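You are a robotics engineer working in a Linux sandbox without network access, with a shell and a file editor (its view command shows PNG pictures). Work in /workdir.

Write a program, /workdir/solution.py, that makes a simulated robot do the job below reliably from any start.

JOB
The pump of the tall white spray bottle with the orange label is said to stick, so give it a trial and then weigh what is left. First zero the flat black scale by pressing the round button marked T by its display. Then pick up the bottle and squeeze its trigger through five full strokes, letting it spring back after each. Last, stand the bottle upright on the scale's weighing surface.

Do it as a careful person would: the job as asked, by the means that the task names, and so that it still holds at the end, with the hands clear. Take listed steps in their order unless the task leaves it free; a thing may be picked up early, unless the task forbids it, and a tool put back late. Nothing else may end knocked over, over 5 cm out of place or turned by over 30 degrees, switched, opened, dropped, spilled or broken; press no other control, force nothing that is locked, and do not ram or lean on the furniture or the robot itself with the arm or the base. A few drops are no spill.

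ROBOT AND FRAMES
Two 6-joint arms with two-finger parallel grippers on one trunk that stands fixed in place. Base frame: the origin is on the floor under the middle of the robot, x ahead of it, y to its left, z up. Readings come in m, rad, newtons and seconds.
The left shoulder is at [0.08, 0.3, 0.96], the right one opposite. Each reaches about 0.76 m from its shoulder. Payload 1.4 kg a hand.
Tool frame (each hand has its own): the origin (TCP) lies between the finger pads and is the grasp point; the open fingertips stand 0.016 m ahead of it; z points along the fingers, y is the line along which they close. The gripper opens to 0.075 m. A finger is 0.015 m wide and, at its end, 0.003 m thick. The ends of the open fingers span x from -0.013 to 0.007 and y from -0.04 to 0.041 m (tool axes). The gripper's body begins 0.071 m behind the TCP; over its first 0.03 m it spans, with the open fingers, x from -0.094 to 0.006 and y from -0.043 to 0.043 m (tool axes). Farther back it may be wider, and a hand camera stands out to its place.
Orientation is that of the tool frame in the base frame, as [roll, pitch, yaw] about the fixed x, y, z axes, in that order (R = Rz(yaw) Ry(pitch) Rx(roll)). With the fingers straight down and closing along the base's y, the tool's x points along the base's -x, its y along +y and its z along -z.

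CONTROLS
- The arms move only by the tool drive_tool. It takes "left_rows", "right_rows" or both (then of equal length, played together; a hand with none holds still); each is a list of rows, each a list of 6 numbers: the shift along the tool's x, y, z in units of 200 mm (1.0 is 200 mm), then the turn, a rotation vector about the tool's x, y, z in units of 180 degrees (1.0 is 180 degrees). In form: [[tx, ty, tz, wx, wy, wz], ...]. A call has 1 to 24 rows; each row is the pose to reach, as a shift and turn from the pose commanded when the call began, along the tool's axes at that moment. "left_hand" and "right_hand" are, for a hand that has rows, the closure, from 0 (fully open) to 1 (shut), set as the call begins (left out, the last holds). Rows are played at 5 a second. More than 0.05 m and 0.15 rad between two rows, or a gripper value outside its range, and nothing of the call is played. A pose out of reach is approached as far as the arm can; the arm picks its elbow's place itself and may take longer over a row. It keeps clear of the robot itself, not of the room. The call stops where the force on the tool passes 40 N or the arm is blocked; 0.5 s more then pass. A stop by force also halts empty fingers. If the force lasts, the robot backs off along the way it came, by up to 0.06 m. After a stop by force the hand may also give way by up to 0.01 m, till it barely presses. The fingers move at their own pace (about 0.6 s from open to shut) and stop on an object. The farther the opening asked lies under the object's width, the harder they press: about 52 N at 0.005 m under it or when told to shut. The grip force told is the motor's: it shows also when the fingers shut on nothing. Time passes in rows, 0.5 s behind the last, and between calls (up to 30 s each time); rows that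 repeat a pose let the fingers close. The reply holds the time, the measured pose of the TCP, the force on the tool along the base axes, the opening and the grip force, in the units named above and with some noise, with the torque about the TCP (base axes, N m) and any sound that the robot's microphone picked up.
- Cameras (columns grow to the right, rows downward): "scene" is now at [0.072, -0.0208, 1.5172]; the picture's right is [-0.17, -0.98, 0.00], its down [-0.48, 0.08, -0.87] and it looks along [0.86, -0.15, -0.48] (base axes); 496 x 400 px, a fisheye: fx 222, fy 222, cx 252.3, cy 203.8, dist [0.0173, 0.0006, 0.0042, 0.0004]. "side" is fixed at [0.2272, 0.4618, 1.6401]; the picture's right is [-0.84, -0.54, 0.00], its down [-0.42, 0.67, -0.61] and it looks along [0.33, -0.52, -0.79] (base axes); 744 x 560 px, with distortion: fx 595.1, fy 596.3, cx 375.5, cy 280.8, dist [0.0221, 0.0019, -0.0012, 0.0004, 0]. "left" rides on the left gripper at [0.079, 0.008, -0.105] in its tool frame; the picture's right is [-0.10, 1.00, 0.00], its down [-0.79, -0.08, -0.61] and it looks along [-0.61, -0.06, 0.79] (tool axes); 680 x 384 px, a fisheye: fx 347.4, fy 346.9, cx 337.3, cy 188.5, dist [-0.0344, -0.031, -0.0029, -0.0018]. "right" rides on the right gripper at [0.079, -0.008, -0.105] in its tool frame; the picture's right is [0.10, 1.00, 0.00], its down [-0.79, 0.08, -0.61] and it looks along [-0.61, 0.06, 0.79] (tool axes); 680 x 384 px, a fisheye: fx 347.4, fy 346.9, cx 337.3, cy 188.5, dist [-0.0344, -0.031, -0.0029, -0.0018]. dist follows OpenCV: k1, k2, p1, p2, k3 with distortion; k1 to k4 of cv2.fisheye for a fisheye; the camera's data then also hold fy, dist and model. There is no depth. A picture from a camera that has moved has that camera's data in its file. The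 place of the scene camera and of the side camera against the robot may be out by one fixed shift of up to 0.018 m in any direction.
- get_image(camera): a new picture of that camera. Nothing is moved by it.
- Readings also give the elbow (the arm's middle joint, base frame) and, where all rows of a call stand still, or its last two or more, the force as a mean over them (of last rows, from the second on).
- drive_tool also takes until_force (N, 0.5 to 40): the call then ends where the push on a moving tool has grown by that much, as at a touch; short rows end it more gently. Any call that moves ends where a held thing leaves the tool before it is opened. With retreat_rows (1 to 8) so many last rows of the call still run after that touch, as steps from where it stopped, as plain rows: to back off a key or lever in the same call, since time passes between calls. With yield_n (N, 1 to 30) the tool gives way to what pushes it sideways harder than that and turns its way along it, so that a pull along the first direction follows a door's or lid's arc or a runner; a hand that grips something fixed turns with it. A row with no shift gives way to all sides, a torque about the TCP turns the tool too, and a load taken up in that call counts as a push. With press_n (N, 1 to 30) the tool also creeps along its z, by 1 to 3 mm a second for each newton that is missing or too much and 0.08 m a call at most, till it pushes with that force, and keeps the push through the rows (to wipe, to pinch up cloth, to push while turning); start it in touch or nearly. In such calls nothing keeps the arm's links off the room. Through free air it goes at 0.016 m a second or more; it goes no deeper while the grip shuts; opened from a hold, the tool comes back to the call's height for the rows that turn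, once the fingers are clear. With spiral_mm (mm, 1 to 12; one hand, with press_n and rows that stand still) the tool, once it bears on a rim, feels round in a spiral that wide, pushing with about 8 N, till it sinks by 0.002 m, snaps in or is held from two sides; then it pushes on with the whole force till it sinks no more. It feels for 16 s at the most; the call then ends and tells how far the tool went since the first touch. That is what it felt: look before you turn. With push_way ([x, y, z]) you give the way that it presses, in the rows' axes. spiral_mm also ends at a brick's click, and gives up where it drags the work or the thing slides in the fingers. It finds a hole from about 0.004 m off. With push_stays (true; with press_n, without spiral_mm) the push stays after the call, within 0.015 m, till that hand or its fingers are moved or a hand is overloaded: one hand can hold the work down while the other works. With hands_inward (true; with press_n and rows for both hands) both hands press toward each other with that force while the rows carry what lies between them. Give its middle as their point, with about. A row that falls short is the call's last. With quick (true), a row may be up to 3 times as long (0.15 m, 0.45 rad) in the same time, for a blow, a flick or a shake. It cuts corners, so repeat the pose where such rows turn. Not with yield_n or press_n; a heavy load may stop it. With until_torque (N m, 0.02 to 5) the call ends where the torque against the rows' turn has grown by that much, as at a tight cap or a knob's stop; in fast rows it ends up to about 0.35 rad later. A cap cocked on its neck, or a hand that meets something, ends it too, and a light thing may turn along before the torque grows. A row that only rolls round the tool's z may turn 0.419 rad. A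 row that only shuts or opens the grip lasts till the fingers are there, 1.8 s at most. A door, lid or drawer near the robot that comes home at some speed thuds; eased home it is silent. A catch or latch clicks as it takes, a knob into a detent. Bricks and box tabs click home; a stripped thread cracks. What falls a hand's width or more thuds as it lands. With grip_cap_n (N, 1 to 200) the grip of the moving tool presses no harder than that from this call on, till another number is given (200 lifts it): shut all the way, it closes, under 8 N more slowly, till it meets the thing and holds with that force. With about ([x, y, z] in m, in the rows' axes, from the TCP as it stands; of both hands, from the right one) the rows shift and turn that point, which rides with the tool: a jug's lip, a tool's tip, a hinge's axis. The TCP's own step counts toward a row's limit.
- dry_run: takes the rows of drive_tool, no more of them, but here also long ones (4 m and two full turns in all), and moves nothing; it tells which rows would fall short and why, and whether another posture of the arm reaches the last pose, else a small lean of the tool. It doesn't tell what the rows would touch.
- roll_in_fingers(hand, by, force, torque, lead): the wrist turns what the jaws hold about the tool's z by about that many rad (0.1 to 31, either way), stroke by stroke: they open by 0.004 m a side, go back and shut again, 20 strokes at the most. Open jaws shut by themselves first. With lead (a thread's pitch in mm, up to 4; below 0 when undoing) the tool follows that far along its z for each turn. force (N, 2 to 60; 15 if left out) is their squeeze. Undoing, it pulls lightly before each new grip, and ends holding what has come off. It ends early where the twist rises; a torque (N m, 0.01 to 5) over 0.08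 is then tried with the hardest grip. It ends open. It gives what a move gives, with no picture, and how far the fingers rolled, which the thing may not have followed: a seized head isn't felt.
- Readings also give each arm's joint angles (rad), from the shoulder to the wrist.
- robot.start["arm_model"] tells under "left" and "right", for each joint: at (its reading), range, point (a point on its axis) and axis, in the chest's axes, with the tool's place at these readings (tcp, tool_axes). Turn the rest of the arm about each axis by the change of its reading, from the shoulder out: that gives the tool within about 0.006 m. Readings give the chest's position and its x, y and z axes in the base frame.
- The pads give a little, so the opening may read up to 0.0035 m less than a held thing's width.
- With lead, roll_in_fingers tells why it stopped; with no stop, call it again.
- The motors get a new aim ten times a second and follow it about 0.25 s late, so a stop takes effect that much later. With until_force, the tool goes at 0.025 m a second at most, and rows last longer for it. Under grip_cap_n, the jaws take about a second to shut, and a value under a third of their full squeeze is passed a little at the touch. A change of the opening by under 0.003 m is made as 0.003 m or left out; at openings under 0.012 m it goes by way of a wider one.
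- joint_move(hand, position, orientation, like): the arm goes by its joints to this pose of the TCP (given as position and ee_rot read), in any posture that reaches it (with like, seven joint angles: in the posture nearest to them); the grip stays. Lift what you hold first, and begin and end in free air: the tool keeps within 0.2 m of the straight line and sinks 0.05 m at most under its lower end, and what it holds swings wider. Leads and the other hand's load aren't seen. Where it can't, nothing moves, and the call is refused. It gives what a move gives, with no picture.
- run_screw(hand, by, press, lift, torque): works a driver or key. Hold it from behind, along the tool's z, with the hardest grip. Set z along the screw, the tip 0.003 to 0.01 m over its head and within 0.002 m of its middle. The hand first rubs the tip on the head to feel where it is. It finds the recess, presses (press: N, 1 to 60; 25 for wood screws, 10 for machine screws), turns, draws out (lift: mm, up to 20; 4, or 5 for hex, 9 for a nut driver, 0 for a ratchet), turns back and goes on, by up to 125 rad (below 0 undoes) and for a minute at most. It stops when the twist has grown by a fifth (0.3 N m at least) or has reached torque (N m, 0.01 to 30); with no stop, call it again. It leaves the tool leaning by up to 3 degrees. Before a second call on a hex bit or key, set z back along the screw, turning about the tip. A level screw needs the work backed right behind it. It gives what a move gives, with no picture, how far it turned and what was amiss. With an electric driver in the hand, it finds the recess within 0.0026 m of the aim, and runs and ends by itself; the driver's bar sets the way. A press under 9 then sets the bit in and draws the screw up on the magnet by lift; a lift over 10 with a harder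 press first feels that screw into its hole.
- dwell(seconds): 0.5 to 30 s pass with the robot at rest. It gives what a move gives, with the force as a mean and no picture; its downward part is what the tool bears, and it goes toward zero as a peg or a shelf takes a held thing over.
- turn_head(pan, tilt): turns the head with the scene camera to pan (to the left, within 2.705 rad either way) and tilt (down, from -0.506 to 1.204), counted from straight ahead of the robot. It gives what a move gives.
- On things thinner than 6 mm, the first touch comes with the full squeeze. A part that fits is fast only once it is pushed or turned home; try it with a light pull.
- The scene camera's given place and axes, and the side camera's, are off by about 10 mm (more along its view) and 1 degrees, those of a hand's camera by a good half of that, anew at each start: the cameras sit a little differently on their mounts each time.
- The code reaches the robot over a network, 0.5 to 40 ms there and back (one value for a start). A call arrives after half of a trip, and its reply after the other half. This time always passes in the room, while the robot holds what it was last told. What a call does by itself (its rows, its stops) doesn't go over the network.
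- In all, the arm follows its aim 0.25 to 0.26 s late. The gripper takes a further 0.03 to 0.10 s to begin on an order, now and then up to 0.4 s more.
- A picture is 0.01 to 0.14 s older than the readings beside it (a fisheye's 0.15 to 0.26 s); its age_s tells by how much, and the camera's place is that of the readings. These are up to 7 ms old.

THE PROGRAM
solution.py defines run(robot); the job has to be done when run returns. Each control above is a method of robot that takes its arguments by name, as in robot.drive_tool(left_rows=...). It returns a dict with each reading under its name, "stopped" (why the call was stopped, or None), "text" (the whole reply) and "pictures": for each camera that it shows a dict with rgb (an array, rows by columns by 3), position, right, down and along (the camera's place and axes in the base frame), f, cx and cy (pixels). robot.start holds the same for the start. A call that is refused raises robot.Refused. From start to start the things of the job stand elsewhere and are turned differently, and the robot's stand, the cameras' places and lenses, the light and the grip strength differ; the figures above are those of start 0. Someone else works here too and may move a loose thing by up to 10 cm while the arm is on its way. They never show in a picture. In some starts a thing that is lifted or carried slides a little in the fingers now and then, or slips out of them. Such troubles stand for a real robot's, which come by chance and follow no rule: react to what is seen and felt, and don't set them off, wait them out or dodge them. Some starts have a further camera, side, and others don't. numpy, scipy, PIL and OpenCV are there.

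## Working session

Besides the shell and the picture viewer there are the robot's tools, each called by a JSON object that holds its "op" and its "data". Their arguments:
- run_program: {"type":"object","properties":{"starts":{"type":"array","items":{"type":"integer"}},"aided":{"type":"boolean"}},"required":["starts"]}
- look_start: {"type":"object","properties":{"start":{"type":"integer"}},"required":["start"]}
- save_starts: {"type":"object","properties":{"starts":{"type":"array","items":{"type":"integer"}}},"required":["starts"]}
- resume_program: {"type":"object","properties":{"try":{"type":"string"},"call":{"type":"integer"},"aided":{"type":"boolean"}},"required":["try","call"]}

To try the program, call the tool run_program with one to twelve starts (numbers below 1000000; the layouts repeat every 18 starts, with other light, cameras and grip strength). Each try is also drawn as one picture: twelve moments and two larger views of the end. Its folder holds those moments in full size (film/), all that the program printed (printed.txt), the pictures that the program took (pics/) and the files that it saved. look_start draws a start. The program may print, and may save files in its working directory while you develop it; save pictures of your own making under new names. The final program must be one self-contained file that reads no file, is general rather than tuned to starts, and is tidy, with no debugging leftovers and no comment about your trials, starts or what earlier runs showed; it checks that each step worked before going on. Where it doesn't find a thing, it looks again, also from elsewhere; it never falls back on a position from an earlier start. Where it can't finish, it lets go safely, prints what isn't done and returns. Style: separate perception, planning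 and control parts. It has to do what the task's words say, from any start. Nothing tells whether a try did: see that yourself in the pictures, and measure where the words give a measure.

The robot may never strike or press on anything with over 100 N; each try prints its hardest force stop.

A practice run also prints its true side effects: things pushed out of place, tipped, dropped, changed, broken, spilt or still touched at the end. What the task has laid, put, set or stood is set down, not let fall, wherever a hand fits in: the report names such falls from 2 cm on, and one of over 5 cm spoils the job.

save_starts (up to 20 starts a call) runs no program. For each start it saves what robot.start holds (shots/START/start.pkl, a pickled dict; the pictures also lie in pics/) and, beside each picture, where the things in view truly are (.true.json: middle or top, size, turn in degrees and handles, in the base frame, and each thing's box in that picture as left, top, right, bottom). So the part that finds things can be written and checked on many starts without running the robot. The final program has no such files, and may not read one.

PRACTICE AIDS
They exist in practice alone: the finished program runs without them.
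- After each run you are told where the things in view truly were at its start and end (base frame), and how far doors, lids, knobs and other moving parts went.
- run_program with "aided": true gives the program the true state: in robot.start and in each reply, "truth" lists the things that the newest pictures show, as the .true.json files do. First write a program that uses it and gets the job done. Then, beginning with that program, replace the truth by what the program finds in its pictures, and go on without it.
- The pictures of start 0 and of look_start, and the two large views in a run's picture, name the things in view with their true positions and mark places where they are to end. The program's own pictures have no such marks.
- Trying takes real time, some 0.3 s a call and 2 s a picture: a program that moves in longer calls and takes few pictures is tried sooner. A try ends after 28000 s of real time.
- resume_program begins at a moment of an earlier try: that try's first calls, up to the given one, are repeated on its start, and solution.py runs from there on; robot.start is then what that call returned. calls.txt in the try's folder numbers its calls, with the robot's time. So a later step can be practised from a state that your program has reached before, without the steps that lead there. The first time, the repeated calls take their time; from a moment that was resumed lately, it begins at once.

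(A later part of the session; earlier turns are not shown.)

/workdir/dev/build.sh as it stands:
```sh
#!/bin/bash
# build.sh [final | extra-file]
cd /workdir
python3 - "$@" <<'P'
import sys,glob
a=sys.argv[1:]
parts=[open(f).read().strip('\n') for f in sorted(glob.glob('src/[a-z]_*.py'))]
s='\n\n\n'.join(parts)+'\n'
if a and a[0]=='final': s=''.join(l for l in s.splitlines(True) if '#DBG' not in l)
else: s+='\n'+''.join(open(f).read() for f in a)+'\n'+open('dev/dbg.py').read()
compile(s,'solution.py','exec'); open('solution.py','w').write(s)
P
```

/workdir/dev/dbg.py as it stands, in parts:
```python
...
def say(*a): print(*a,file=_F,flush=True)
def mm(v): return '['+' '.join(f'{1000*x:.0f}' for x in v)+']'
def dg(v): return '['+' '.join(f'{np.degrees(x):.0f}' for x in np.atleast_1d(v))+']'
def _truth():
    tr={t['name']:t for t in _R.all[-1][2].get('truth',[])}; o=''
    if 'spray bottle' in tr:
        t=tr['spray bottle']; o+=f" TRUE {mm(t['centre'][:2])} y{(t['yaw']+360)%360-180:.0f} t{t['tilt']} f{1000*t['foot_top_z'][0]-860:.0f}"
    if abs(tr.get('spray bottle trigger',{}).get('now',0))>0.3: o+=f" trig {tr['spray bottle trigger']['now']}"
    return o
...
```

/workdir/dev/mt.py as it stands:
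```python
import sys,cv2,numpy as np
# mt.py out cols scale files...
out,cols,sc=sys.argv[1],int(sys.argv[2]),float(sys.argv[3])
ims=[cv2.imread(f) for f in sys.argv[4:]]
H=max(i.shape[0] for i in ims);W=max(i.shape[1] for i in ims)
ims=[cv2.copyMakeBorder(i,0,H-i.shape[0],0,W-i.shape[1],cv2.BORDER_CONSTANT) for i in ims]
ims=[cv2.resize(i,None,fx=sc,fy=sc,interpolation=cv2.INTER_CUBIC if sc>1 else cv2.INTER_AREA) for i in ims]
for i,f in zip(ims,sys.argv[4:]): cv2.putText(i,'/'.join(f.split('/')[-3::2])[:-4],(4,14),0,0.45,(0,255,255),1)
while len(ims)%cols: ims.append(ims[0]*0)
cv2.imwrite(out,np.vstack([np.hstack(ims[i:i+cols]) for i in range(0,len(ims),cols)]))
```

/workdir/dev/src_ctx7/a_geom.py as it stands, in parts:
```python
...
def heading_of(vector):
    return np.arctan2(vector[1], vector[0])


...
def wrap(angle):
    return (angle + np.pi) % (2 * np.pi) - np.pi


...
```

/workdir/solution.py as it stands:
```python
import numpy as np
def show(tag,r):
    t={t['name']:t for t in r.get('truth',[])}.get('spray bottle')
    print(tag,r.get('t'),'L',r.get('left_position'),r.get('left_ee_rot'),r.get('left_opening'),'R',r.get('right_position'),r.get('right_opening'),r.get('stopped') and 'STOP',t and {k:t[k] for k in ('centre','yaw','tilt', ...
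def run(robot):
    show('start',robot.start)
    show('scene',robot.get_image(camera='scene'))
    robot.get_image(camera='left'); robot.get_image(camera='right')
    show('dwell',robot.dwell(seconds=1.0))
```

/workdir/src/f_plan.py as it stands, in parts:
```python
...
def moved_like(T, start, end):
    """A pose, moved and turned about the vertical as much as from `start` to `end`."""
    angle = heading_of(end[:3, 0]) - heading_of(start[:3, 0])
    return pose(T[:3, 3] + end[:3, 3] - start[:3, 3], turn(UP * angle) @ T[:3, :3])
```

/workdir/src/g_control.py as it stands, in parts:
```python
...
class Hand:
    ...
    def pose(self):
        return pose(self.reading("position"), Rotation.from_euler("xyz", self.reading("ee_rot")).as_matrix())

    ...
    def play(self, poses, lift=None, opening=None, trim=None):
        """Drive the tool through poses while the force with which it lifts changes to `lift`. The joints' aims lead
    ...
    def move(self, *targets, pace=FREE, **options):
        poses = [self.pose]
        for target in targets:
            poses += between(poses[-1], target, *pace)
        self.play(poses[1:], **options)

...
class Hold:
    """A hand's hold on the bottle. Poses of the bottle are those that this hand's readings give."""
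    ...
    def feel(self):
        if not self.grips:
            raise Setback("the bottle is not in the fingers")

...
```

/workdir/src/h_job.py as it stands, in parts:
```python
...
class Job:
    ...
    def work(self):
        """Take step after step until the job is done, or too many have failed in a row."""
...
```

{"op": "resume_program", "data": {"try": "035_start659", "call": 49, "aided": true}}

```text
start 659: the program ran to its end; ended at 83 s after 4 calls; force stops 0; side effects: spray is still touched; picture: runs/037_start659/film.png
truly, at the start (base frame, m): parts scale tare button middle [0.529, 0.045, 0.879], slid to -0.0 (shut 0.0, open 0.002); spray bottle middle [0.556, -0.068, 0.995], turned 10.0 degrees; spray bottle trigger middle [0.519, -0.075, 1.085], turned to -0.0 degrees (shut 0.0, open 20.0); parts scale pan top [0.633, 0.1, 0.878], turned -90.0 degrees; big nut middle [0.55, 0.48, 0.864], turned -50.0 degrees; long bolt middle [0.591, 0.531, 0.865], turned 20.0 degrees; parts scale middle [0.615, 0.1, 0.869], turned -90.0 degrees; big nut middle [0.642, 0.505, 0.864], turned -70.0 degrees; big nut middle [0.66, 0.485, 0.864], turned -90.0 degrees; wire brush middle [0.756, 0.27, 0.88], turned -88.0 degrees; long bolt middle [0.647, 0.568, 0.865], turned -138.0 degrees; right workbench drawer middle [0.729, -0.369, 0.735], slid to 0.0 (shut 0.0, open 0.544); left workbench drawer middle [0.729, 0.369, 0.735], slid to 0.0 (shut 0.0, open 0.544); long bolt middle [0.698, 0.518, 0.865], turned -98.0 degrees; cross screwdriver middle [0.775, -0.38, 0.875], turned 98.0 degrees; vice screw bar middle [0.41, 0.7, 0.906], turned to 0.0 degrees (shut 0.0, open 200.0)
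truly, at the end (base frame, m): parts scale tare button middle [0.529, 0.045, 0.879], slid to -0.0 (shut 0.0, open 0.002); spray bottle middle [0.564, -0.09, 0.997], turned 91.0 degrees; spray bottle trigger middle [0.584, -0.132, 1.083], turned to -0.0 degrees (shut 0.0, open 20.0); parts scale pan top [0.633, 0.1, 0.878], turned -90.0 degrees; parts scale middle [0.615, 0.1, 0.869], turned -90.0 degrees; hammer middle [0.798, -0.09, 0.876], turned -93.0 degrees; started screw middle [0.9, -0.14, 0.902], turned to 0.0 degrees (shut 0.0, open 1656.0); started nail middle [0.91, -0.02, 0.911], slid to 0.0 (shut 0.0, open 0.024); pine batten middle [0.905, -0.08, 0.882], turned -95.0 degrees; cross screwdriver middle [0.775, -0.38, 0.875], turned 98.0 degrees; bracket bolt middle [0.857, 0.152, 0.882], turned to 0.0 degrees (shut 0.0, open 200.0); wire brush middle [0.756, 0.27, 0.88], turned -88.0 degrees; clamp bracket middle [0.865, 0.15, 0.885], turned -107.0 degrees
truly, parts that move: parts scale tare button slides from 0 (shut) to 2 (open) mm: -0 at the start, -0 to 2 on the way, -0 at the end; spray bottle trigger turns from 0 (shut) to 20 (open) degrees: -0 at the start, -0 to -0 on the way, -0 at the end; right workbench drawer slides from 0 (shut) to 544 (open) mm: 0 at the start, 0 to 0 on the way, 0 at the end; left workbench drawer slides from 0 (shut) to 544 (open) mm: 0 at the start, 0 to 0 on the way, 0 at the end; vice screw bar turns from 0 (shut) to 200 (open) degrees: 0 at the start, 0 to 0 on the way, 0 at the end; vice jaw slides from 0 (shut) to 80 (open) mm: 0 at the start, 0 to 0 on the way, 0 at the end; bracket bolt turns from 0 (shut) to 200 (open) degrees: 0 at the start, 0 to 0 on the way, 0 at the end; started nail slides from 0 (shut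) to 24 (open) mm: 0 at the start, 0 to 0 on the way, 0 at the end
start 81.2 L [0.5575, -0.0944, 1.0737] [0.443, 1.522, 0.458] 0.0324 R [0.3332, -0.2984, 1.0571] 0.0751 None {'centre': [0.564, -0.089, 0.997], 'yaw': 91.0, 'tilt': 13, 'foot_top_z': [0.856, 1.139]} None
scene None L None None None R None None None {'centre': [0.564, -0.089, 0.997], 'yaw': 91.0, 'tilt': 13, 'foot_top_z': [0.856, 1.139]} None
dwell 82.7 L [0.5576, -0.0946, 1.0737] [0.449, 1.52, 0.462] 0.0324 R [0.3332, -0.2984, 1.0571] 0.0751 None {'centre': [0.564, -0.09, 0.997], 'yaw': 91.0, 'tilt': 13, 'foot_top_z': [0.856, 1.139]} None
```

```bash
cd /workdir; rm -f v/a.png; ls runs/037_start659/film runs/037_start659/pics; python3 - <<'E'
import cv2,glob,numpy as np
for f in sorted(glob.glob('runs/036_start659/film/*.png'))[-4:]: print(f,cv2.imread(f).shape)
E
F=runs/036_start659/film; python3 dev/mt.py v/a.png 2 1.0 $F/08_72s.png $F/09_81s.png $F/10_86s.png runs/036_start659/pics/067_scene.png
```

```text
runs/037_start659/film:
00_0s.png
01_6s.png
02_15s.png
03_28s.png
04_34s.png
05_40s.png
06_53s.png
07_60s.png
08_66s.png
09_81s.png
10_81s.png
11_83s.png

runs/037_start659/pics:
062_scene.json
062_scene.png
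063_left.json
063_left.png
064_right.json
064_right.png
runs/036_start659/film/08_72s.png (400, 640, 3)
runs/036_start659/film/09_81s.png (400, 640, 3)
runs/036_start659/film/10_86s.png (400, 640, 3)
runs/036_start659/film/11_88s.png (400, 640, 3)
```

View /workdir/v/a.png

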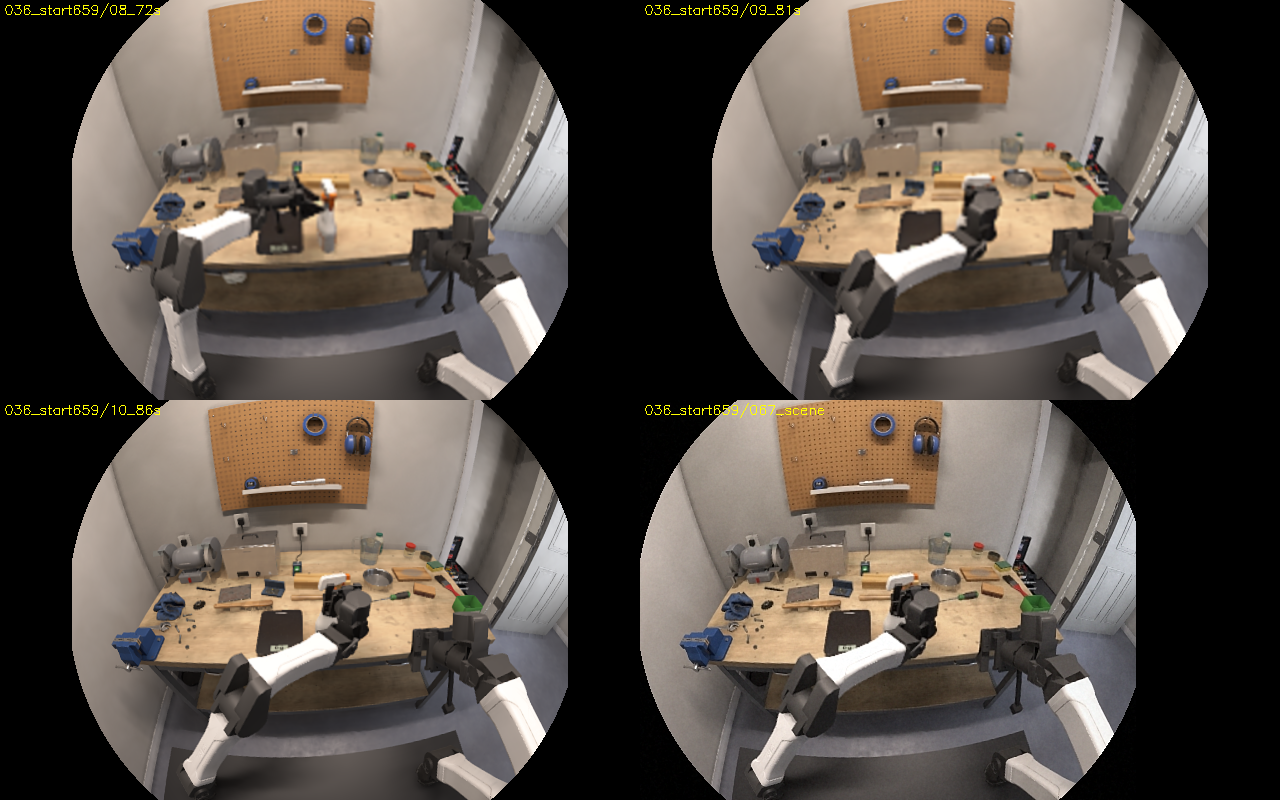

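```bash
cd /workdir; cp dev/final_v2.py solution.py; cat dev/dbg.py; for f in runs/0{18,24,29,32,33,34}*/log.txt; do echo "== $f"; grep -E "PLAN (left|right) grasp|held|freeing|SETBACK" $f | awk '/PLAN/{p=($0 ~ /stand\[/)} p' | cut -c1-150; done 2>/dev/null | head -150
```

```text
import pickle as _pk, time as _tm, traceback as _tb
_F=open('log.txt','w')
np.set_printoptions(precision=4,suppress=True,linewidth=200)
def say(*a): print(*a,file=_F,flush=True)
def mm(v): return '['+' '.join(f'{1000*x:.0f}' for x in v)+']'
def dg(v): return '['+' '.join(f'{np.degrees(x):.0f}' for x in np.atleast_1d(v))+']'
def _truth():
    tr={t['name']:t for t in _R.all[-1][2].get('truth',[])}; o=''
    if 'spray bottle' in tr:
        t=tr['spray bottle']; o+=f" TRUE {mm(t['centre'][:2])} y{(t['yaw']+360)%360-180:.0f} t{t['tilt']} f{1000*t['foot_top_z'][0]-860:.0f}"
    if abs(tr.get('spray bottle trigger',{}).get('now',0))>0.3: o+=f" trig {tr['spray bottle trigger']['now']}"
    return o
def log(kind,name=None,**k):
    if kind!='play': say(f'#{_R.n}',kind,name,k or '')
    else:
        r=_R.last; e=k['got'][:3,3]-k['target'][:3,3]; o=k['options']
        say(f"#{_R.n} {name[0]} p={mm(k['got'][:3,3])} e={mm(e)}{dg(turn_vector(k['got'][:3,:3]@k['target'][:3,:3].T))} Fz={r[name+'_ft_force'][2]:.0f} o={1000*r[name+'_opening']:.1f} g{r['left_grip_force']:.0f}/{r['right_grip_force']:.0f} {o or ''} {r['stopped'] or ''}",*[l for l in r['text'].split('\n') if 'hear' in l.lower() or 'short' in l.lower()])
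def shot(view,model,fit,txt=''):
    z=1.5; im=cv2.resize(np.clip(view.rgb,0,255).astype(np.uint8)[...,::-1],None,fx=z,fy=z,interpolation=cv2.INTER_CUBIC)
    pts,px,ac,k,l=outline_in(view,model,fit.pose)
    col={1:(0,255,0),2:(255,0,255),3:(255,255,0),4:(0,200,0)}
    for p,kk in zip(px,k): cv2.circle(im,tuple(np.round(((p+.5)*z-.5)*8).astype(int)),9,col[kk],-1,cv2.LINE_AA,3)
    if im.shape[1]>900: im=im[::-1,::-1].copy()
    t=f'#{_R.n} {txt} {fit.match:.2f}'; cv2.putText(im,t,(3,28),0,1,(0,0,0),5); cv2.putText(im,t,(3,28),0,1,(0,255,255),2)
    cv2.imwrite(f'fit_{_R.n:03d}_{txt.split(" ")[0]}.jpg',im,[cv2.IMWRITE_JPEG_QUALITY,85])
    T=fit.pose; say(f"#{_R.n} SEE {txt} m={fit.match:.2f} s={fit.support:.0f} {mm(apply(T,model.pivot))} up{dg(T[:2,2])} h{dg(heading_of(T[:3,0]))}"+(_truth() if model is BOTTLE else ''))
class _Spy:
    def __init__(s,robot): s.r=robot; s.start=robot.start; s.Refused=robot.Refused; s.n=0; s.last=robot.start; s.all=[('start',{},{x:y for x,y in robot.start.items() if x!='pictures'})]
    def __getattr__(s,k):
        f=getattr(s.r,k)
        def g(**a):
            s.n+=1; rep=f(**a)
            if 't' in rep: s.last=rep
            s.all.append((k,a,{x:y for x,y in rep.items() if x!='pictures'}))
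            return rep
        return g
_run=run
def run(robot):
    global _R
    _R=_Spy(robot); t=_tm.process_time()
    try: _run(_R)
    except Exception as e: say(_tb.format_exc()); print('EXC',repr(e)[:200])
    finally:
        _pk.dump(_R.all,open('calls.pkl','wb')); print(f'calls {_R.n} t={_R.last["t"]:.0f} cpu={_tm.process_time()-t:.0f}')
== runs/018_start399/log.txt
#28 PLAN right grasp[0 0 -10] place[635 -10 860] stand[8 192][-3] 
#43 held [-4 0 253][-0 0 -0] 
#49 held [-4 0 253][-0 -0 -0] 
#52 held [-3 0 253][-0 -1 0] 
== runs/018_start404/log.txt
#27 PLAN right grasp[180 0 -10] place[640 -85 863] stand[-38 164][-118] 
#43 held [12 -1 251][0 -1 -0] 
#49 held [14 -1 251][0 -2 -1] 
#53 held [12 -1 251][2 -1 0] 
#62 PLAN right grasp[90 10 0] place[640 -85 862] stand[0 0][-39] 
#75 held [0 -3 198][3 0 1] 
#79 freeing [-5 -6 196][0 2 1] 
#81 freeing [-4 -3 199][0 2 1] 
== runs/018_start407/log.txt
#28 PLAN left grasp[90 0 0] place[555 -65 847] stand[0 0][-90] 
#52 SETBACK the fingers did not come round the bottle 
#58 PLAN left grasp[90 10 0] place[555 -65 847] stand[0 0][-97] 
#75 held [1 -3 199][1 2 2] 
#79 freeing [0 -1 198][4 -7 5] 
#86 PLAN right grasp[90 0 0] place[555 -65 847] stand[0 0][-36] 
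#98 held [1 -3 198][-1 -0 0] 
#101 freeing [7 -3 197][8 -1 -0] 
#106 freeing [7 -4 193][6 -0 2] 
#108 freeing [3 -0 201][-3 -9 6] 
== runs/018_start408/log.txt
#32 PLAN right grasp[0 0 -10] place[655 -65 844] stand[-33 120][-22] 
#47 held [-2 1 251][5 2 -1] 
#52 held [-4 1 251][-1 0 -0] 
#56 held [-4 1 251][-1 -0 -0] 
== runs/018_start409/log.txt
#28 PLAN right grasp[-90 10 0] place[625 -65 834] stand[0 0][69] 
#59 SETBACK the fingers did not come round the bottle 
#65 PLAN right grasp[-90 10 0] place[625 -65 834] stand[0 0][63] 
#96 SETBACK the fingers did not come round the bottle 
#102 PLAN right grasp[-90 10 0] place[625 -55 834] stand[0 0][67] 
#132 SETBACK the fingers did not come round the bottle 
#138 PLAN right grasp[-90 10 0] place[625 -55 834] stand[0 0][61] 
#154 held [-0 3 196][2 -1 0] 
#157 freeing [0 -2 192][7 -3 -0] 
#162 freeing [-2 2 202][9 -3 -1] 
#169 PLAN right grasp[0 0 -10] place[625 -55 834] stand[0 0][-0] 
#185 held [-5 -0 251][1 1 -0] 
== runs/018_start410/log.txt
#29 PLAN right grasp[180 0 0] place[590 -120 852] stand[17 171][-116] 
#43 held [11 -0 251][0 -0 0] 
#48 held [11 0 251][-0 -1 0] 
#52 held [10 0 251][2 -1 0] 
#61 PLAN right grasp[90 10 0] place[590 -130 852] stand[0 0][-57] 
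#75 held [0 -6 199][1 -3 -0] 
#78 freeing [-4 -11 197][1 -0 -2] 
#80 freeing [-4 -9 197][0 -1 -2] 
#82 freeing [-2 -3 198][1 -1 -2] 
== runs/018_start411/log.txt
#30 PLAN right grasp[0 0 0] place[605 -105 845] stand[39 103][-13] 
#43 held [-6 1 251][3 -1 0] 
#49 held [-6 -0 251][2 -0 1] 
#51 held [-5 0 251][1 -0 0] 
== runs/018_start412/log.txt
#31 PLAN left grasp[90 0 0] place[620 -40 847] stand[0 0][-96] 
#49 held [-1 -4 195][-1 0 -0] 
#53 freeing [-3 -4 196][-2 -1 -0] 
#60 PLAN right grasp[90 0 0] place[620 -30 848] stand[0 0][-40] 
#74 held [-0 -4 198][1 -0 1] 
#77 freeing [-1 -0 196][-4 -1 2] 
== runs/018_start413/log.txt
#30 PLAN right grasp[0 0 -10] place[680 -55 830] stand[-58 -27][-14] 
#46 held [-2 1 252][-1 2 -1] 
#50 r p=[705 -52 1238] e=[-23 -11 129][8 -18 1] Fz=1 o=0.0 L8.5 lag0.037 stopped in row 7 (right hand): the held thing left the tool; the commanded po
#50 SETBACK the right arm was stopped: stopped in row 7 (right hand): the held thing left the tool; the commanded pose is now the measured one 
#57 PLAN right grasp[0 0 -10] place[680 -55 830] stand[-65 -31][-12] 
#70 held [-4 1 251][-1 1 -1] 
#76 held [-1 1 255][-0 2 -0] 
#79 held [-4 2 255][-1 -0 -1] 
== runs/024_start113/log.txt
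#26 PLAN right grasp[0 0 0] place[555 -50 856] stand[-76 99][-3] 
#47 held [-2 0 251][-3 -0 0] 
#52 held [-3 -0 251][-3 -0 0] 
#54 held [-3 0 250][-3 1 -0] 
== runs/024_start118/log.txt
#31 PLAN right grasp[0 0 0] place[635 -145 836] stand[-31 46][-29] 
#45 held [-6 0 249][2 -1 1] 
#50 held [-6 0 250][4 -1 -0] 
#53 held [-6 1 248][1 1 -1] 
== runs/024_start315/log.txt
#28 PLAN right grasp[0 0 0] place[610 -25 858] stand[0 0][-15] 
#47 held [-6 1 251][0 1 -0] 
== runs/024_start404/log.txt
#29 PLAN right grasp[180 0 -10] place[640 -85 863] stand[-37 164][-118] 
#45 held [13 -1 249][0 -2 -1] 
#51 held [11 -1 254][0 -1 -1] 
#54 held [10 -2 254][0 -1 -0] 
#63 PLAN right grasp[90 10 0] place[640 -85 863] stand[0 0][-48] 
#76 held [0 -2 195][3 -0 1] 
#80 freeing [-5 -4 193][0 2 1] 
#83 freeing [-6 -3 194][-1 2 1] 
#85 freeing [-1 -3 199][4 1 2] 
== runs/024_start409/log.txt
#30 PLAN right grasp[-90 0 0] place[620 -65 834] stand[0 0][69] 
#42 held [0 5 193][0 -0 -1] 
#45 SETBACK the bottle is not where it was expected 
#52 PLAN left grasp[-90 0 0] place[620 -55 834] stand[0 0][10] 
#67 held [-0 5 193][-0 0 0] 
#70 freeing [-1 -2 193][4 1 1] 
#75 freeing [0 4 186][7 2 0] 
#77 freeing [-1 4 194][2 2 -1] 
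== runs/024_start413/log.txt
#31 PLAN right grasp[0 0 -10] place[680 -55 831] stand[-56 -27][-14] 
#47 held [-3 1 251][-1 0 -1] 
#52 held [-4 1 250][-1 0 -1] 
#55 held [-4 1 254][-0 1 -1] 
== runs/029_start504/log.txt
#146 PLAN right grasp[90 0 0] place[615 -50 845] stand[0 0][-35] 
#158 held [-0 -4 195][0 0 0] 
#161 freeing [4 -7 187][-7 1 5] 
#166 freeing [3 -4 190][-7 1 6] 
#168 freeing [4 -7 194][-6 0 6] 
== runs/029_start505/log.txt
#30 PLAN right grasp[0 -20 -10] place[615 -80 871] stand[-18 133][-19] 
#42 held [-4 1 252][-18 2 3] 
#48 held [-4 1 252][-18 3 3] 
#51 held [-4 1 256][-19 2 2] 
== runs/029_start506/log.txt
#31 PLAN right grasp[180 10 0] place[570 -45 846] stand[0 0][-116] 
#45 held [7 -0 253][8 2 -0] 
#54 PLAN right grasp[90 0 0] place[570 -65 846] stand[0 0][-35] 
#66 held [-0 -3 194][2 2 1] 
#70 freeing [1 -6 194][1 3 1] 
== runs/029_start508/log.txt
#26 PLAN left grasp[90 0 -10] place[545 -90 843] stand[0 0][-117] 
#44 held [-1 -9 192][-0 2 1] 
#47 freeing [-1 -1 196][-1 -0 0] 
#54 PLAN right grasp[90 0 0] place[545 -70 844] stand[0 0][-50] 
#67 held [0 -4 195][1 1 0] 
#71 freeing [-7 -21 196][-0 0 -2] 
#74 freeing [0 -3 193][-0 0 -3] 
== runs/029_start510/log.txt
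#27 PLAN right grasp[0 0 0] place[565 -125 853] stand[-79 77][-8] 
#46 held [-5 1 246][-2 0 -1] 
#52 held [-4 0 246][-2 1 -1] 
#54 held [-3 -0 246][-1 -1 0] 
== runs/029_start511/log.txt
#29 PLAN right grasp[0 0 0] place[620 -105 855] stand[-27 20][-14] 
#45 held [-5 -0 251][-0 -1 -0] 
#50 held [-3 0 253][-3 -1 -0] 
#53 held [-3 0 253][-5 -0 -0] 
== runs/029_start515/log.txt
#27 PLAN left grasp[90 0 0] place[570 -55 844] stand[0 0][-79] 
#40 held [1 -6 195][2 0 0] 
#44 SETBACK the bottle is not where it was expected 
```

```bash
cd /workdir; cat > dev/spins.py <<'E'
import glob,re,sys
for f in sorted(glob.glob('runs/0[1-9]*/log.txt')):
    if len(sys.argv)>1 and not re.search(sys.argv[1],f): continue
    L=open(f).read().split('\n')
    for i,l in enumerate(L):
        if 'PLAN' in l and 'stand[0 0]' in l:
            j=i+1
            while j<len(L) and ' held ' not in L[j] and 'PLAN' not in L[j]: j+=1
            if j==len(L) or ' held ' not in L[j]: continue
            print('==',f[5:-8],re.search(r'(left|right) grasp\[.*?\]',l).group(0),l.split('stand')[1])
            print('   ',L[j-2][:60].strip(),'|',L[j-1].split('bottle')[-1].strip())
            k=j+1; o=[]
            while k<len(L) and 'PLAN' not in L[k] and 'scenescale' not in L[k] and k<j+5:
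                o.append(L[k]); k+=1
            print('   ',o[0][:44].strip(),'|',*[x.split('bottle')[-1].strip() for x in o if 'SEE' in x][:1], *['SETBACK' for x in o if 'SETBACK' in x])
E
python3 dev/spins.py 'runs/0(1[5-9]|2|3)' | cut -c1-170
```

```text
== 015_start306 right grasp[90 0 0] [0 0][-36] 
    #42 r p=[583 -78 1067] e=[1 -1 -1][0 0 -0] Fz=-0 o=32.5 | m=0.43 s=320 [586 -79 1071] up[-1 -1] h[-94]
    #44 r p=[609 -79 1068] e=[1 -1 5][-0 -2 -0] | m=0.28 s=232 [602 -80 1070] up[2 7] h[-37]
== 015_start308 right grasp[180 10 0] [0 0][-116] 
    #40 r p=[606 -133 1108] e=[0 -0 -0][-0 0 0] Fz=0 o=23.9 | m=0.39 s=262 [617 -135 1058] up[-2 -1] h[164]
    #42 r p=[630 -150 1110] e=[3 -3 5][-0 -2 -2] |
== 015_start308 right grasp[90 0 0] [0 0][-38] 
    #62 r p=[628 -155 1055] e=[1 0 -0][-0 0 0] Fz=0 o=32.5 | m=0.45 s=319 [632 -155 1057] up[2 -2] h[-118]
    #64 r p=[634 -148 1054] e=[1 -1 0][0 -0 -3] | m=0.37 s=322 [637 -144 1057] up[1 1] h[-37]
== 015_start310 left grasp[90 -10 0] [0 0][-77] 
    #90 l p=[564 -78 1066] e=[1 0 1][-0 -0 0] Fz=0 o=32.3 | m=0.34 s=214 [565 -85 1073] up[-3 1] h[-138]
    #92 l p=[558 -91 1065] e=[-4 -4 4][-2 -1 -1] | m=0.36 s=301 [558 -88 1068] up[3 1] h[-83]
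== 015_start315 right grasp[0 0 0] [0 0][-16] 
    #48 r p=[573 -109 1124] e=[0 -1 1][-0 -0 -0] Fz=0 o=24.1 | m=0.46 s=266 [581 -104 1075] up[-5 -3] h[47]
    #50 r p=[593 -82 1125] e=[-4 2 5][1 -1 1] Fz |
== 016_start315 right grasp[0 0 0] [0 0][-15] 
    #41 r p=[574 -107 1127] e=[0 1 2][0 0 0] Fz=0 o=24.1 | m=0.41 s=246 [581 -104 1074] up[-5 -2] h[47] TRUE [591 -104] y44 t0 f0
    #43 r p=[594 -73 1127] e=[-1 10 5][2 -1 2] F |
== 017_start315 right grasp[0 0 0] [0 0][-15] 
    #41 r p=[574 -108 1126] e=[0 2 0][0 -0 0] Fz=0 o=24.1 | m=0.41 s=244 [581 -104 1075] up[-5 -2] h[47]
    #43 r p=[598 -74 1126] e=[-2 10 3][2 -1 2] F |
== 018_start404 right grasp[90 10 0] [0 0][-39] 
    #74 r p=[637 -79 1055] e=[0 -1 0][0 -0 -0] Fz=1 o=32.3 | m=0.40 s=264 [640 -80 1056] up[2 -2] h[-116]
    #76 r p=[648 -81 1055] e=[4 -6 1][-0 -0 -3] | m=0.37 s=301 [653 -78 1059] up[2 -0] h[-40]
== 018_start407 left grasp[90 10 0] [0 0][-97] 
    #74 l p=[550 -75 1076] e=[-1 -0 0][-0 0 -0] Fz=0 o=32.3 | m=0.37 s=220 [552 -77 1077] up[-2 2] h[-175]
    #76 l p=[560 -93 1077] e=[-1 -5 4][-3 -1 -3] | m=0.25 s=225 [562 -90 1078] up[7 2] h[-93]
== 018_start407 right grasp[90 0 0] [0 0][-36] 
    #97 r p=[531 -76 1074] e=[0 -0 -0][-0 -0 -0] Fz=1 o=32.5 | m=0.34 s=267 [534 -76 1076] up[-1 -3] h[-95]
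    #99 r p=[566 -79 1074] e=[-1 -1 2][-0 -1 -0] | m=0.26 s=196 [559 -72 1078] up[2 -2] h[-25]
== 018_start409 right grasp[-90 10 0] [0 0][61] 
    #153 r p=[578 -68 1052] e=[0 0 -0][-0 -0 -0] Fz=-0 o=32.3 | m=0.40 s=261 [580 -65 1056] up[-1 4] h[131]
    #155 r p=[614 -63 1053] e=[-1 5 3][0 -1 1] F | m=0.18 s=235 [613 -62 1061] up[5 1] h[70]
== 018_start409 right grasp[0 0 -10] [0 0][-0] 
    #184 r p=[596 -52 1108] e=[1 0 0][0 0 0] Fz=-1 o=23.9 | m=0.35 s=203 [600 -46 1057] up[-3 -1] h[69]
    #186 r p=[624 -25 1107] e=[1 3 2][3 -1 0] Fz |
== 018_start410 right grasp[90 10 0] [0 0][-57] 
    #74 r p=[578 -135 1046] e=[0 -0 0][0 0 -0] Fz=-0 o=32.3 | m=0.28 s=241 [584 -137 1046] up[8 0] h[-117]
    #76 r p=[570 -127 1046] e=[2 -3 1][1 1 -1] F | m=0.47 s=407 [581 -125 1048] up[2 2] h[-60]
== 018_start412 left grasp[90 0 0] [0 0][-96] 
    #48 l p=[577 -88 1057] e=[0 -0 0][0 0 -0] Fz=-1 o=32.3 | m=0.38 s=257 [576 -92 1062] up[-1 -1] h[-178]
    #50 l p=[601 -102 1058] e=[-4 -10 1][-1 0 -4 | m=0.35 s=292 [606 -103 1062] up[2 -1] h[-101]
== 018_start412 right grasp[90 0 0] [0 0][-40] 
    #73 r p=[600 -108 1064] e=[-0 -1 0][0 -0 -0] Fz=-0 o=32.6 | m=0.35 s=261 [604 -109 1065] up[2 3] h[-102]
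    #75 r p=[610 -117 1064] e=[5 -6 5][-1 -2 -2] | m=0.34 s=299 [609 -116 1066] up[-3 4] h[-46]
== 024_start315 right grasp[0 0 0] [0 0][-15] 
    #46 r p=[572 -110 1125] e=[-1 -0 -1][0 -0 0] Fz=-0 o=24.1 g0 | m=0.42 s=245 [581 -104 1075] up[-4 -3] h[46]
    #48 r p=[591 -81 1125] e=[-5 10 3][3 -1 3] F |
== 024_start404 right grasp[90 10 0] [0 0][-48] 
    #75 r p=[636 -78 1051] e=[0 -1 0][0 0 -0] Fz=0 o=32.0 g0/60 | m=0.29 s=236 [639 -79 1056] up[2 -2] h[-115]
    #77 r p=[645 -78 1051] e=[6 -7 -0][-0 -0 -2] | m=0.39 s=321 [648 -76 1059] up[1 -1] h[-48]
== 024_start409 right grasp[-90 0 0] [0 0][69] 
    #41 r p=[573 -65 1048] e=[-0 0 -1][-0 0 -0] Fz=-1 o=31.7 g0/ | m=0.43 s=262 [577 -63 1055] up[0 4] h[117]
    #43 r p=[606 -64 1050] e=[1 3 3][-0 0 1] Fz= | m=0.19 s=225 [594 -55 1059] up[3 4] h[75] SETBACK
== 024_start409 left grasp[-90 0 0] [0 0][10] 
    #66 l p=[580 -51 1053] e=[1 -0 0][0 0 -0] Fz=0 o=31.5 g55/0 | m=0.31 s=235 [586 -52 1060] up[2 -0] h[77]
    #68 l p=[605 -50 1054] e=[2 3 3][0 -1 1] Fz= | m=0.28 s=280 [606 -48 1061] up[-0 -1] h[14]
== 029_start504 right grasp[90 0 0] [0 0][-35] 
    #157 r p=[584 -78 1066] e=[0 -0 0][0 0 -0] Fz=0 o=32.4 g0/52 | m=0.35 s=248 [588 -79 1071] up[0 -1] h[-95]
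    #159 r p=[610 -80 1067] e=[1 0 5][0 -1 -0] F | m=0.29 s=240 [611 -71 1079] up[-4 2] h[-40]
== 029_start506 right grasp[180 10 0] [0 0][-116] 
    #44 r p=[605 -134 1112] e=[0 -0 1][-0 -0 -0] Fz=0 o=24.4 g0/ | m=0.46 s=280 [614 -135 1059] up[-3 -1] h[162]
    #46 r p=[624 -144 1112] e=[6 -4 3][-0 -2 -4] |
== 029_start506 right grasp[90 0 0] [0 0][-35] 
    #65 r p=[625 -147 1053] e=[1 0 -0][-0 0 -0] Fz=0 o=32.2 g0/5 | m=0.37 s=241 [627 -148 1059] up[1 -1] h[-114]
    #67 r p=[627 -141 1052] e=[-0 2 0][0 -0 -1] | m=0.35 s=284 [630 -134 1058] up[1 0] h[-37]
== 029_start508 left grasp[90 0 -10] [0 0][-117] 
    #43 l p=[561 -224 1067] e=[0 0 1][-0 -0 -0] Fz=0 o=32.5 g54/ | m=0.30 s=268 [565 -231 1076] up[-2 4] h[-146]
    #45 l p=[553 -225 1066] e=[-2 -2 8][-3 -0 -1 | m=0.34 s=356 [555 -225 1068] up[-0 0] h[-119]
== 029_start508 right grasp[90 0 0] [0 0][-50] 
    #66 r p=[571 -226 1044] e=[0 -1 0][0 -0 -0] Fz=0 o=32.3 g0/5 | m=0.27 s=192 [575 -228 1049] up[4 1] h[-119]
    #68 r p=[559 -218 1045] e=[-1 2 3][1 0 -0] F | m=0.48 s=427 [581 -210 1047] up[4 1] h[-50]
== 029_start515 left grasp[90 0 0] [0 0][-79] 
    #39 l p=[546 -73 1071] e=[-1 -1 0][-0 0 -0] Fz=-0 o=32.1 g58 | m=0.35 s=250 [547 -78 1076] up[-3 1] h[-168]
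    #41 l p=[554 -99 1072] e=[-4 -5 6][-3 -1 -11 | m=0.17 s=168 [553 -91 1077] up[-4 -1] h[-72]
== 029_start517 right grasp[-90 0 0] [0 0][69] 
    #48 r p=[573 -65 1052] e=[-0 0 0][-0 -0 0] Fz=1 o=32.5 g0/56 | m=0.44 s=292 [576 -64 1055] up[1 4] h[117]
    #50 r p=[608 -67 1054] e=[-1 4 5][0 -0 1] Fz | m=0.19 s=266 [602 -61 1058] up[7 1] h[68] SETBACK
== 029_start517 right grasp[0 -10 0] [0 0][-6] 
    #78 r p=[590 -54 1109] e=[-1 0 0][-0 -0 0] Fz=-0 o=24.1 g0/2 | m=0.45 s=256 [595 -52 1058] up[-3 1] h[64]
    #80 r p=[622 -29 1109] e=[-6 7 4][1 -0 2] Fz |
== 029_start518 right grasp[90 10 0] [0 0][-56] 
    #79 r p=[571 -127 1042] e=[-0 -1 -0][-0 0 -0] Fz=0 o=31.9 g0 | m=0.29 s=166 [574 -128 1049] up[4 2] h[-117]
    #81 r p=[567 -119 1043] e=[1 -1 3][1 1 -1] F | m=0.51 s=351 [585 -112 1048] up[3 2] h[-53]
== 029_start520 left grasp[90 10 0] [0 0][-96] 
    #39 l p=[578 -90 1055] e=[0 -1 -0][0 -0 -0] Fz=1 o=32.2 g54/ | m=0.28 s=198 [579 -96 1064] up[-1 -0] h[-178]
    #41 l p=[597 -102 1055] e=[-1 -6 4][-0 -0 -4 | m=0.25 s=221 [602 -103 1062] up[1 -0] h[-96]
== 029_start520 right grasp[90 0 0] [0 0][-37] 
    #63 r p=[596 -106 1061] e=[0 0 -0][-0 0 0] Fz=0 o=32.2 g0/54 | m=0.37 s=244 [600 -107 1065] up[1 2] h[-98]
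    #65 r p=[607 -115 1062] e=[6 -6 5][-1 -2 -1] | m=0.41 s=333 [602 -116 1066] up[-3 4] h[-46]
== 030_start13 right grasp[-90 0 0] [0 0][77] 
    #38 r p=[573 -65 1051] e=[-1 1 -0][-0 -0 0] Fz=1 o=32.3 g0/5 | m=0.39 s=280 [576 -63 1056] up[1 5] h[116]
    #40 r p=[602 -65 1052] e=[-3 6 4][0 -1 2] Fz | m=0.20 s=251 [591 -60 1050] up[7 5] h[85] SETBACK
== 030_start13 left grasp[-90 0 0] [0 0][12] 
    #62 l p=[581 -54 1054] e=[0 -1 0][-0 0 -0] Fz=0 o=31.0 g55/0 | m=0.27 s=181 [587 -54 1059] up[-2 -2] h[80]
    #64 l p=[604 -54 1056] e=[4 1 3][0 -2 1] Fz= | m=0.40 s=304 [601 -55 1064] up[1 -4] h[19]
== 030_start504 right grasp[90 0 0] [0 0][-35] 
    #39 r p=[584 -78 1064] e=[0 -1 -0][-0 0 -0] Fz=-0 o=32.4 g0/ | m=0.33 s=248 [588 -78 1071] up[0 -1] h[-95]
    #41 r p=[611 -81 1065] e=[2 1 4][-0 -1 -0] F | m=0.24 s=207 [612 -69 1081] up[-1 4] h[-42] SETBACK
```

```bash
cd /workdir; cat dev/all.py; cat dev/util.py | head -60; cat src/c_models.py | sed -n 12,39p; python3 - <<'E'
import json,glob,numpy as np
for s in range(18):
    f=glob.glob(f'shots/{s}/pics/*scene*.true.json')[0]
    T=json.load(open(f)); T=T if isinstance(T,list) else T.get('things',T)
    d={t['name']:t for t in T}
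    b=np.array(d['spray bottle']['centre'][:2]); sc=np.array(d['parts scale']['centre'][:2])
    gap=np.linalg.norm(np.maximum(abs(b-sc)-[.11,.085],0))
    near=sorted((round(float(np.linalg.norm(np.array(t['centre'][:2])-b)),3),t['name']) for t in T if 'centre' in t and 'bottle' not in t['name'] and 'scale' not in t['name'] and t['centre'][2]>.85)[:1]
    print(s,b,(d['spray bottle']['yaw']+360)%360-180,sc,round(gap,3),near)
E
```

```text
import glob
for _f in sorted(glob.glob('src/[a-z]_*.py')): exec(compile(open(_f).read(),_f,'exec'))
exec(open('dev/util.py').read())
import pickle,glob,json,sys,time,os
import numpy as np, cv2
np.set_printoptions(precision=3,suppress=True,linewidth=200)
def meas(rep,h): return pose(rep[h+'_position'],Rotation.from_euler('xyz',rep[h+'_ee_rot']).as_matrix())
def ldpic(f):
    p=json.load(open(f[:-4]+'.json')); p['rgb']=cv2.imread(f)[...,::-1].copy(); return p
def start(s): return pickle.load(open(f'shots/{s}/start.pkl','rb'))
def things(s):
    th={}
    for f in glob.glob(f'shots/{s%18}/pics/*.true.json'):
        for t in json.load(open(f))['things']: th[t['name']]=t
    return th
def true_bottle(s):
    th=things(s); b=th['spray bottle']; return upright([*b['centre'][:2],0.86],rad(b['yaw']+180))
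def overlay(view,model,T,z=2,box=None,txt='',flip=False):
    im=cv2.resize(np.clip(view.rgb,0,255).astype(np.uint8)[...,::-1],None,fx=z,fy=z,interpolation=cv2.INTER_CUBIC)
    pts,px,ac,k,l=outline_in(view,model,T)
    col={1:(0,255,0),2:(255,0,255),3:(255,255,0),4:(0,200,0)}
    for p,kk in zip(px,k): cv2.circle(im,tuple(np.round(((p+.5)*z-.5)*8).astype(int)),8,col[kk],-1,cv2.LINE_AA,3)
    if box is not None:
        c=((px.max(0)+px.min(0))/2 if len(px) else np.array([340,190.]))*z
        im=cv2.getRectSubPix(im,box,(float(round(c[0])),float(round(c[1]))))
    if flip: im=im[::-1,::-1].copy()
    cv2.putText(im,txt,(3,13),0,0.42,(0,0,0),3); cv2.putText(im,txt,(3,13),0,0.42,(0,255,255),1)
    return im
def sheet(ims,cols,f='v/a.png'):
    ims=list(ims)
    while len(ims)%cols: ims.append(ims[0]*0)
    cv2.imwrite(f,np.vstack([np.hstack(ims[i:i+cols]) for i in range(0,len(ims),cols)]))
NOM={h:untwist(np.mean([twist(inverse(meas(start(s),h))@View(start(s)['pictures'][h]).pose) for s in range(6)],0)) for h in('left','right')}
_M={}
def mount(d,h):
    if (d,h) not in _M: _M[d,h]=calibrate_mount(ldpic(f'{d}/pics/000_{h}.png'),NOM[h],0.075).pose
    return _M[d,h]
def handview(f,opening=0.075):
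    h='left' if 'left' in f else 'right'; v=View(ldpic(f)); tool=v.pose@inverse(NOM[h])
    v.pose=tool@mount(f.split('/pics')[0],h); v.tool=tool; hide_gripper(v,tool,opening); v.name=f.replace('runs/','').replace('/pics','').replace('start','s')[:-4]; return v
class SideView(View):
    def __init__(s,p): super().__init__(p); s.free[:]=1
    def project(s,P):
        L=(np.asarray(P,float)-s.pose[:3,3])@s.pose[:3,:3]; x=L[...,0]/L[...,2];y=L[...,1]/L[...,2];r2=x*x+y*y;k=s.dist;g=1+r2*(k[0]+r2*k[1])
        return np.stack([x*g+2*k[2]*x*y+k[3]*(r2+2*x*x),y*g+k[2]*(r2+2*y*y)+2*k[3]*x*y],-1)*s.focal+s.centre
    def rays(s,px): return unit(np.r_[(px-s.centre)/s.focal,1])@s.pose[:3,:3].T
        for side in (-1, 1):
            for corners, outward, weight in ((self.OUTER, (0, side, 0), 1), (self.INNER, (0, -side, 0), 1),
                                             (self.END, UP, 4)):
                self.add((corners + [0, opening / 2, 0]) * [1, side, 1], lambda p: p - outward, DARK,
                         spacing=0.003 / weight, weight=weight)


def calibrate_mount(picture, nominal, opening):
    """Fit of a hand camera's true place in its tool frame, from the fingers that it sees."""
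    view = View(picture)
    view.pose = nominal
    model = FingerModel(opening, nominal[:3, 3])
    fits = [fit_outline([view], model, slide_outline(view, model, pose(nominal[:3, 2] * depth), 40),
                        [0.006] * 3 + [rad(0.6)] * 3, np.eye(4), (12, 8, 5, 3, 2, 2))
            for depth in (-0.008, 0.0, 0.008)]
    best = max(fits, key=lambda f: f.match)
    return Fit(inverse(best.pose) @ nominal, best.match)


def hide_gripper(view, tool, opening):
    """Leave the camera's own gripper out of a hand view."""
    for side in (-1, 1):
        finger = np.vstack([FingerModel.OUTER, FingerModel.INNER, [[0.0065, 0.024, -0.07], [-0.06, 0.002, -0.05]]])
        view.hide(apply(tool, (finger + [0, opening / 2, 0]) * [1, side, 1]))
    view.hide(apply(tool, [[x, y, z] for x, z in ((0.0065, -0.059), (-0.04, -0.07), (0.0065, -0.09))
                           for y in np.linspace(-0.06, 0.06, 5)]))


0 [ 0.587 -0.079] -98.0 [0.665 0.1  ] 0.094 [(0.384, 'cross screwdriver')]
1 [ 0.634 -0.199] 74.0 [0.665 0.1  ] 0.214 [(0.263, 'cross screwdriver')]
2 [ 0.611 -0.135] 156.0 [0.615 0.1  ] 0.15 [(0.192, 'hammer')]
3 [ 0.614 -0.205] -4.0 [0.665 0.15 ] 0.27 [(0.245, 'cross screwdriver')]
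4 [ 0.566 -0.223] -147.0 [0.615 0.1  ] 0.238 [(0.261, 'cross screwdriver')]
5 [ 0.642 -0.155] 18.0 [0.615 0.15 ] 0.22 [(0.194, 'hammer')]
6 [ 0.643 -0.188] -29.0 [0.615 0.05 ] 0.153 [(0.162, 'hammer')]
7 [ 0.643 -0.144] -5.0 [0.665 0.05 ] 0.109 [(0.399, 'wire brush')]
8 [ 0.655 -0.229] 161.0 [0.665 0.1  ] 0.244 [(0.521, 'wire brush')]
9 [ 0.591 -0.103] 43.0 [0.665 0.15 ] 0.168 [(0.326, 'cross screwdriver')]
10 [ 0.644 -0.172] 29.0 [0.665 0.05 ] 0.137 [(0.206, 'hammer')]
11 [ 0.556 -0.068] -170.0 [0.615 0.1  ] 0.083 [(0.243, 'hammer')]
12 [ 0.697 -0.187] -11.0 [0.715 0.1  ] 0.202 [(0.669, 'big nut')]
13 [ 0.568 -0.063] 116.0 [0.665 0.1  ] 0.078 [(0.408, 'cross screwdriver')]
14 [ 0.554 -0.284] 153.0 [0.615 0.05 ] 0.249 [(0.543, 'wire brush')]
15 [ 0.59  -0.225] 28.0 [0.665 0.05 ] 0.19 [(0.495, 'wire brush')]
16 [ 0.572 -0.087] -179.0 [0.665 0.15 ] 0.152 [(0.351, 'cross screwdriver')]
17 [ 0.725 -0.04 ] 5.0 [0.715 0.1  ] 0.055 [(0.525, 'big nut')]
```

```bash
cd /workdir; cp -r src dev/src_v2; cat > dev/x2.py <<'E'
SPIN_LIFT=4.0
def _spin(self, place):
    hand, job = self.hand, _JOB[0]
    tool = moved_like(hand.pose, job.bottle, _JOB[1])
    say('SPIN0', hand.name, 'flat' if self.grasp.flat else 'collar', mm((tool-hand.pose)[:2,3]), dg(wrap(heading_of(tool[:3,2])-heading_of(hand.pose[:3,2]))), _truth())
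    if SPIN_LIFT:
        hand.play([hand.pose] * 4, lift=SPIN_LIFT, trim=self.unloaded); say('SPIN1', mm((hand.pose-tool)[2:3,3]), _truth())
    hand.move(tool, pace=hand.CAREFUL, trim=self.unloaded); say('SPIN2', mm((hand.pose-tool)[:3,3]), _truth())
    if SPIN_LIFT:
        hand.play([tool] * 6, lift=-2, trim=self.unloaded); say('SPIN3', mm((hand.pose-tool)[:3,3]), _truth())
    self.feel()
Hold.spin=_spin
_pf=plan_fetch
class _End(Exception): pass
def plan_fetch(*a):
    r=_pf(*a)
    if r[2] is None or not np.allclose(r[2][:3,3],a[2][:3,3]): raise _End
    _JOB[1]=r[2]
    return r
_JOB=[None,None]
def run(robot):
    job=_JOB[0]=Job(robot); job.zeroed=True
    try: job.work()
    except _End: say('END',_truth())
E
dev/build.sh dev/x2.py; echo ok
```

```text
ok
```

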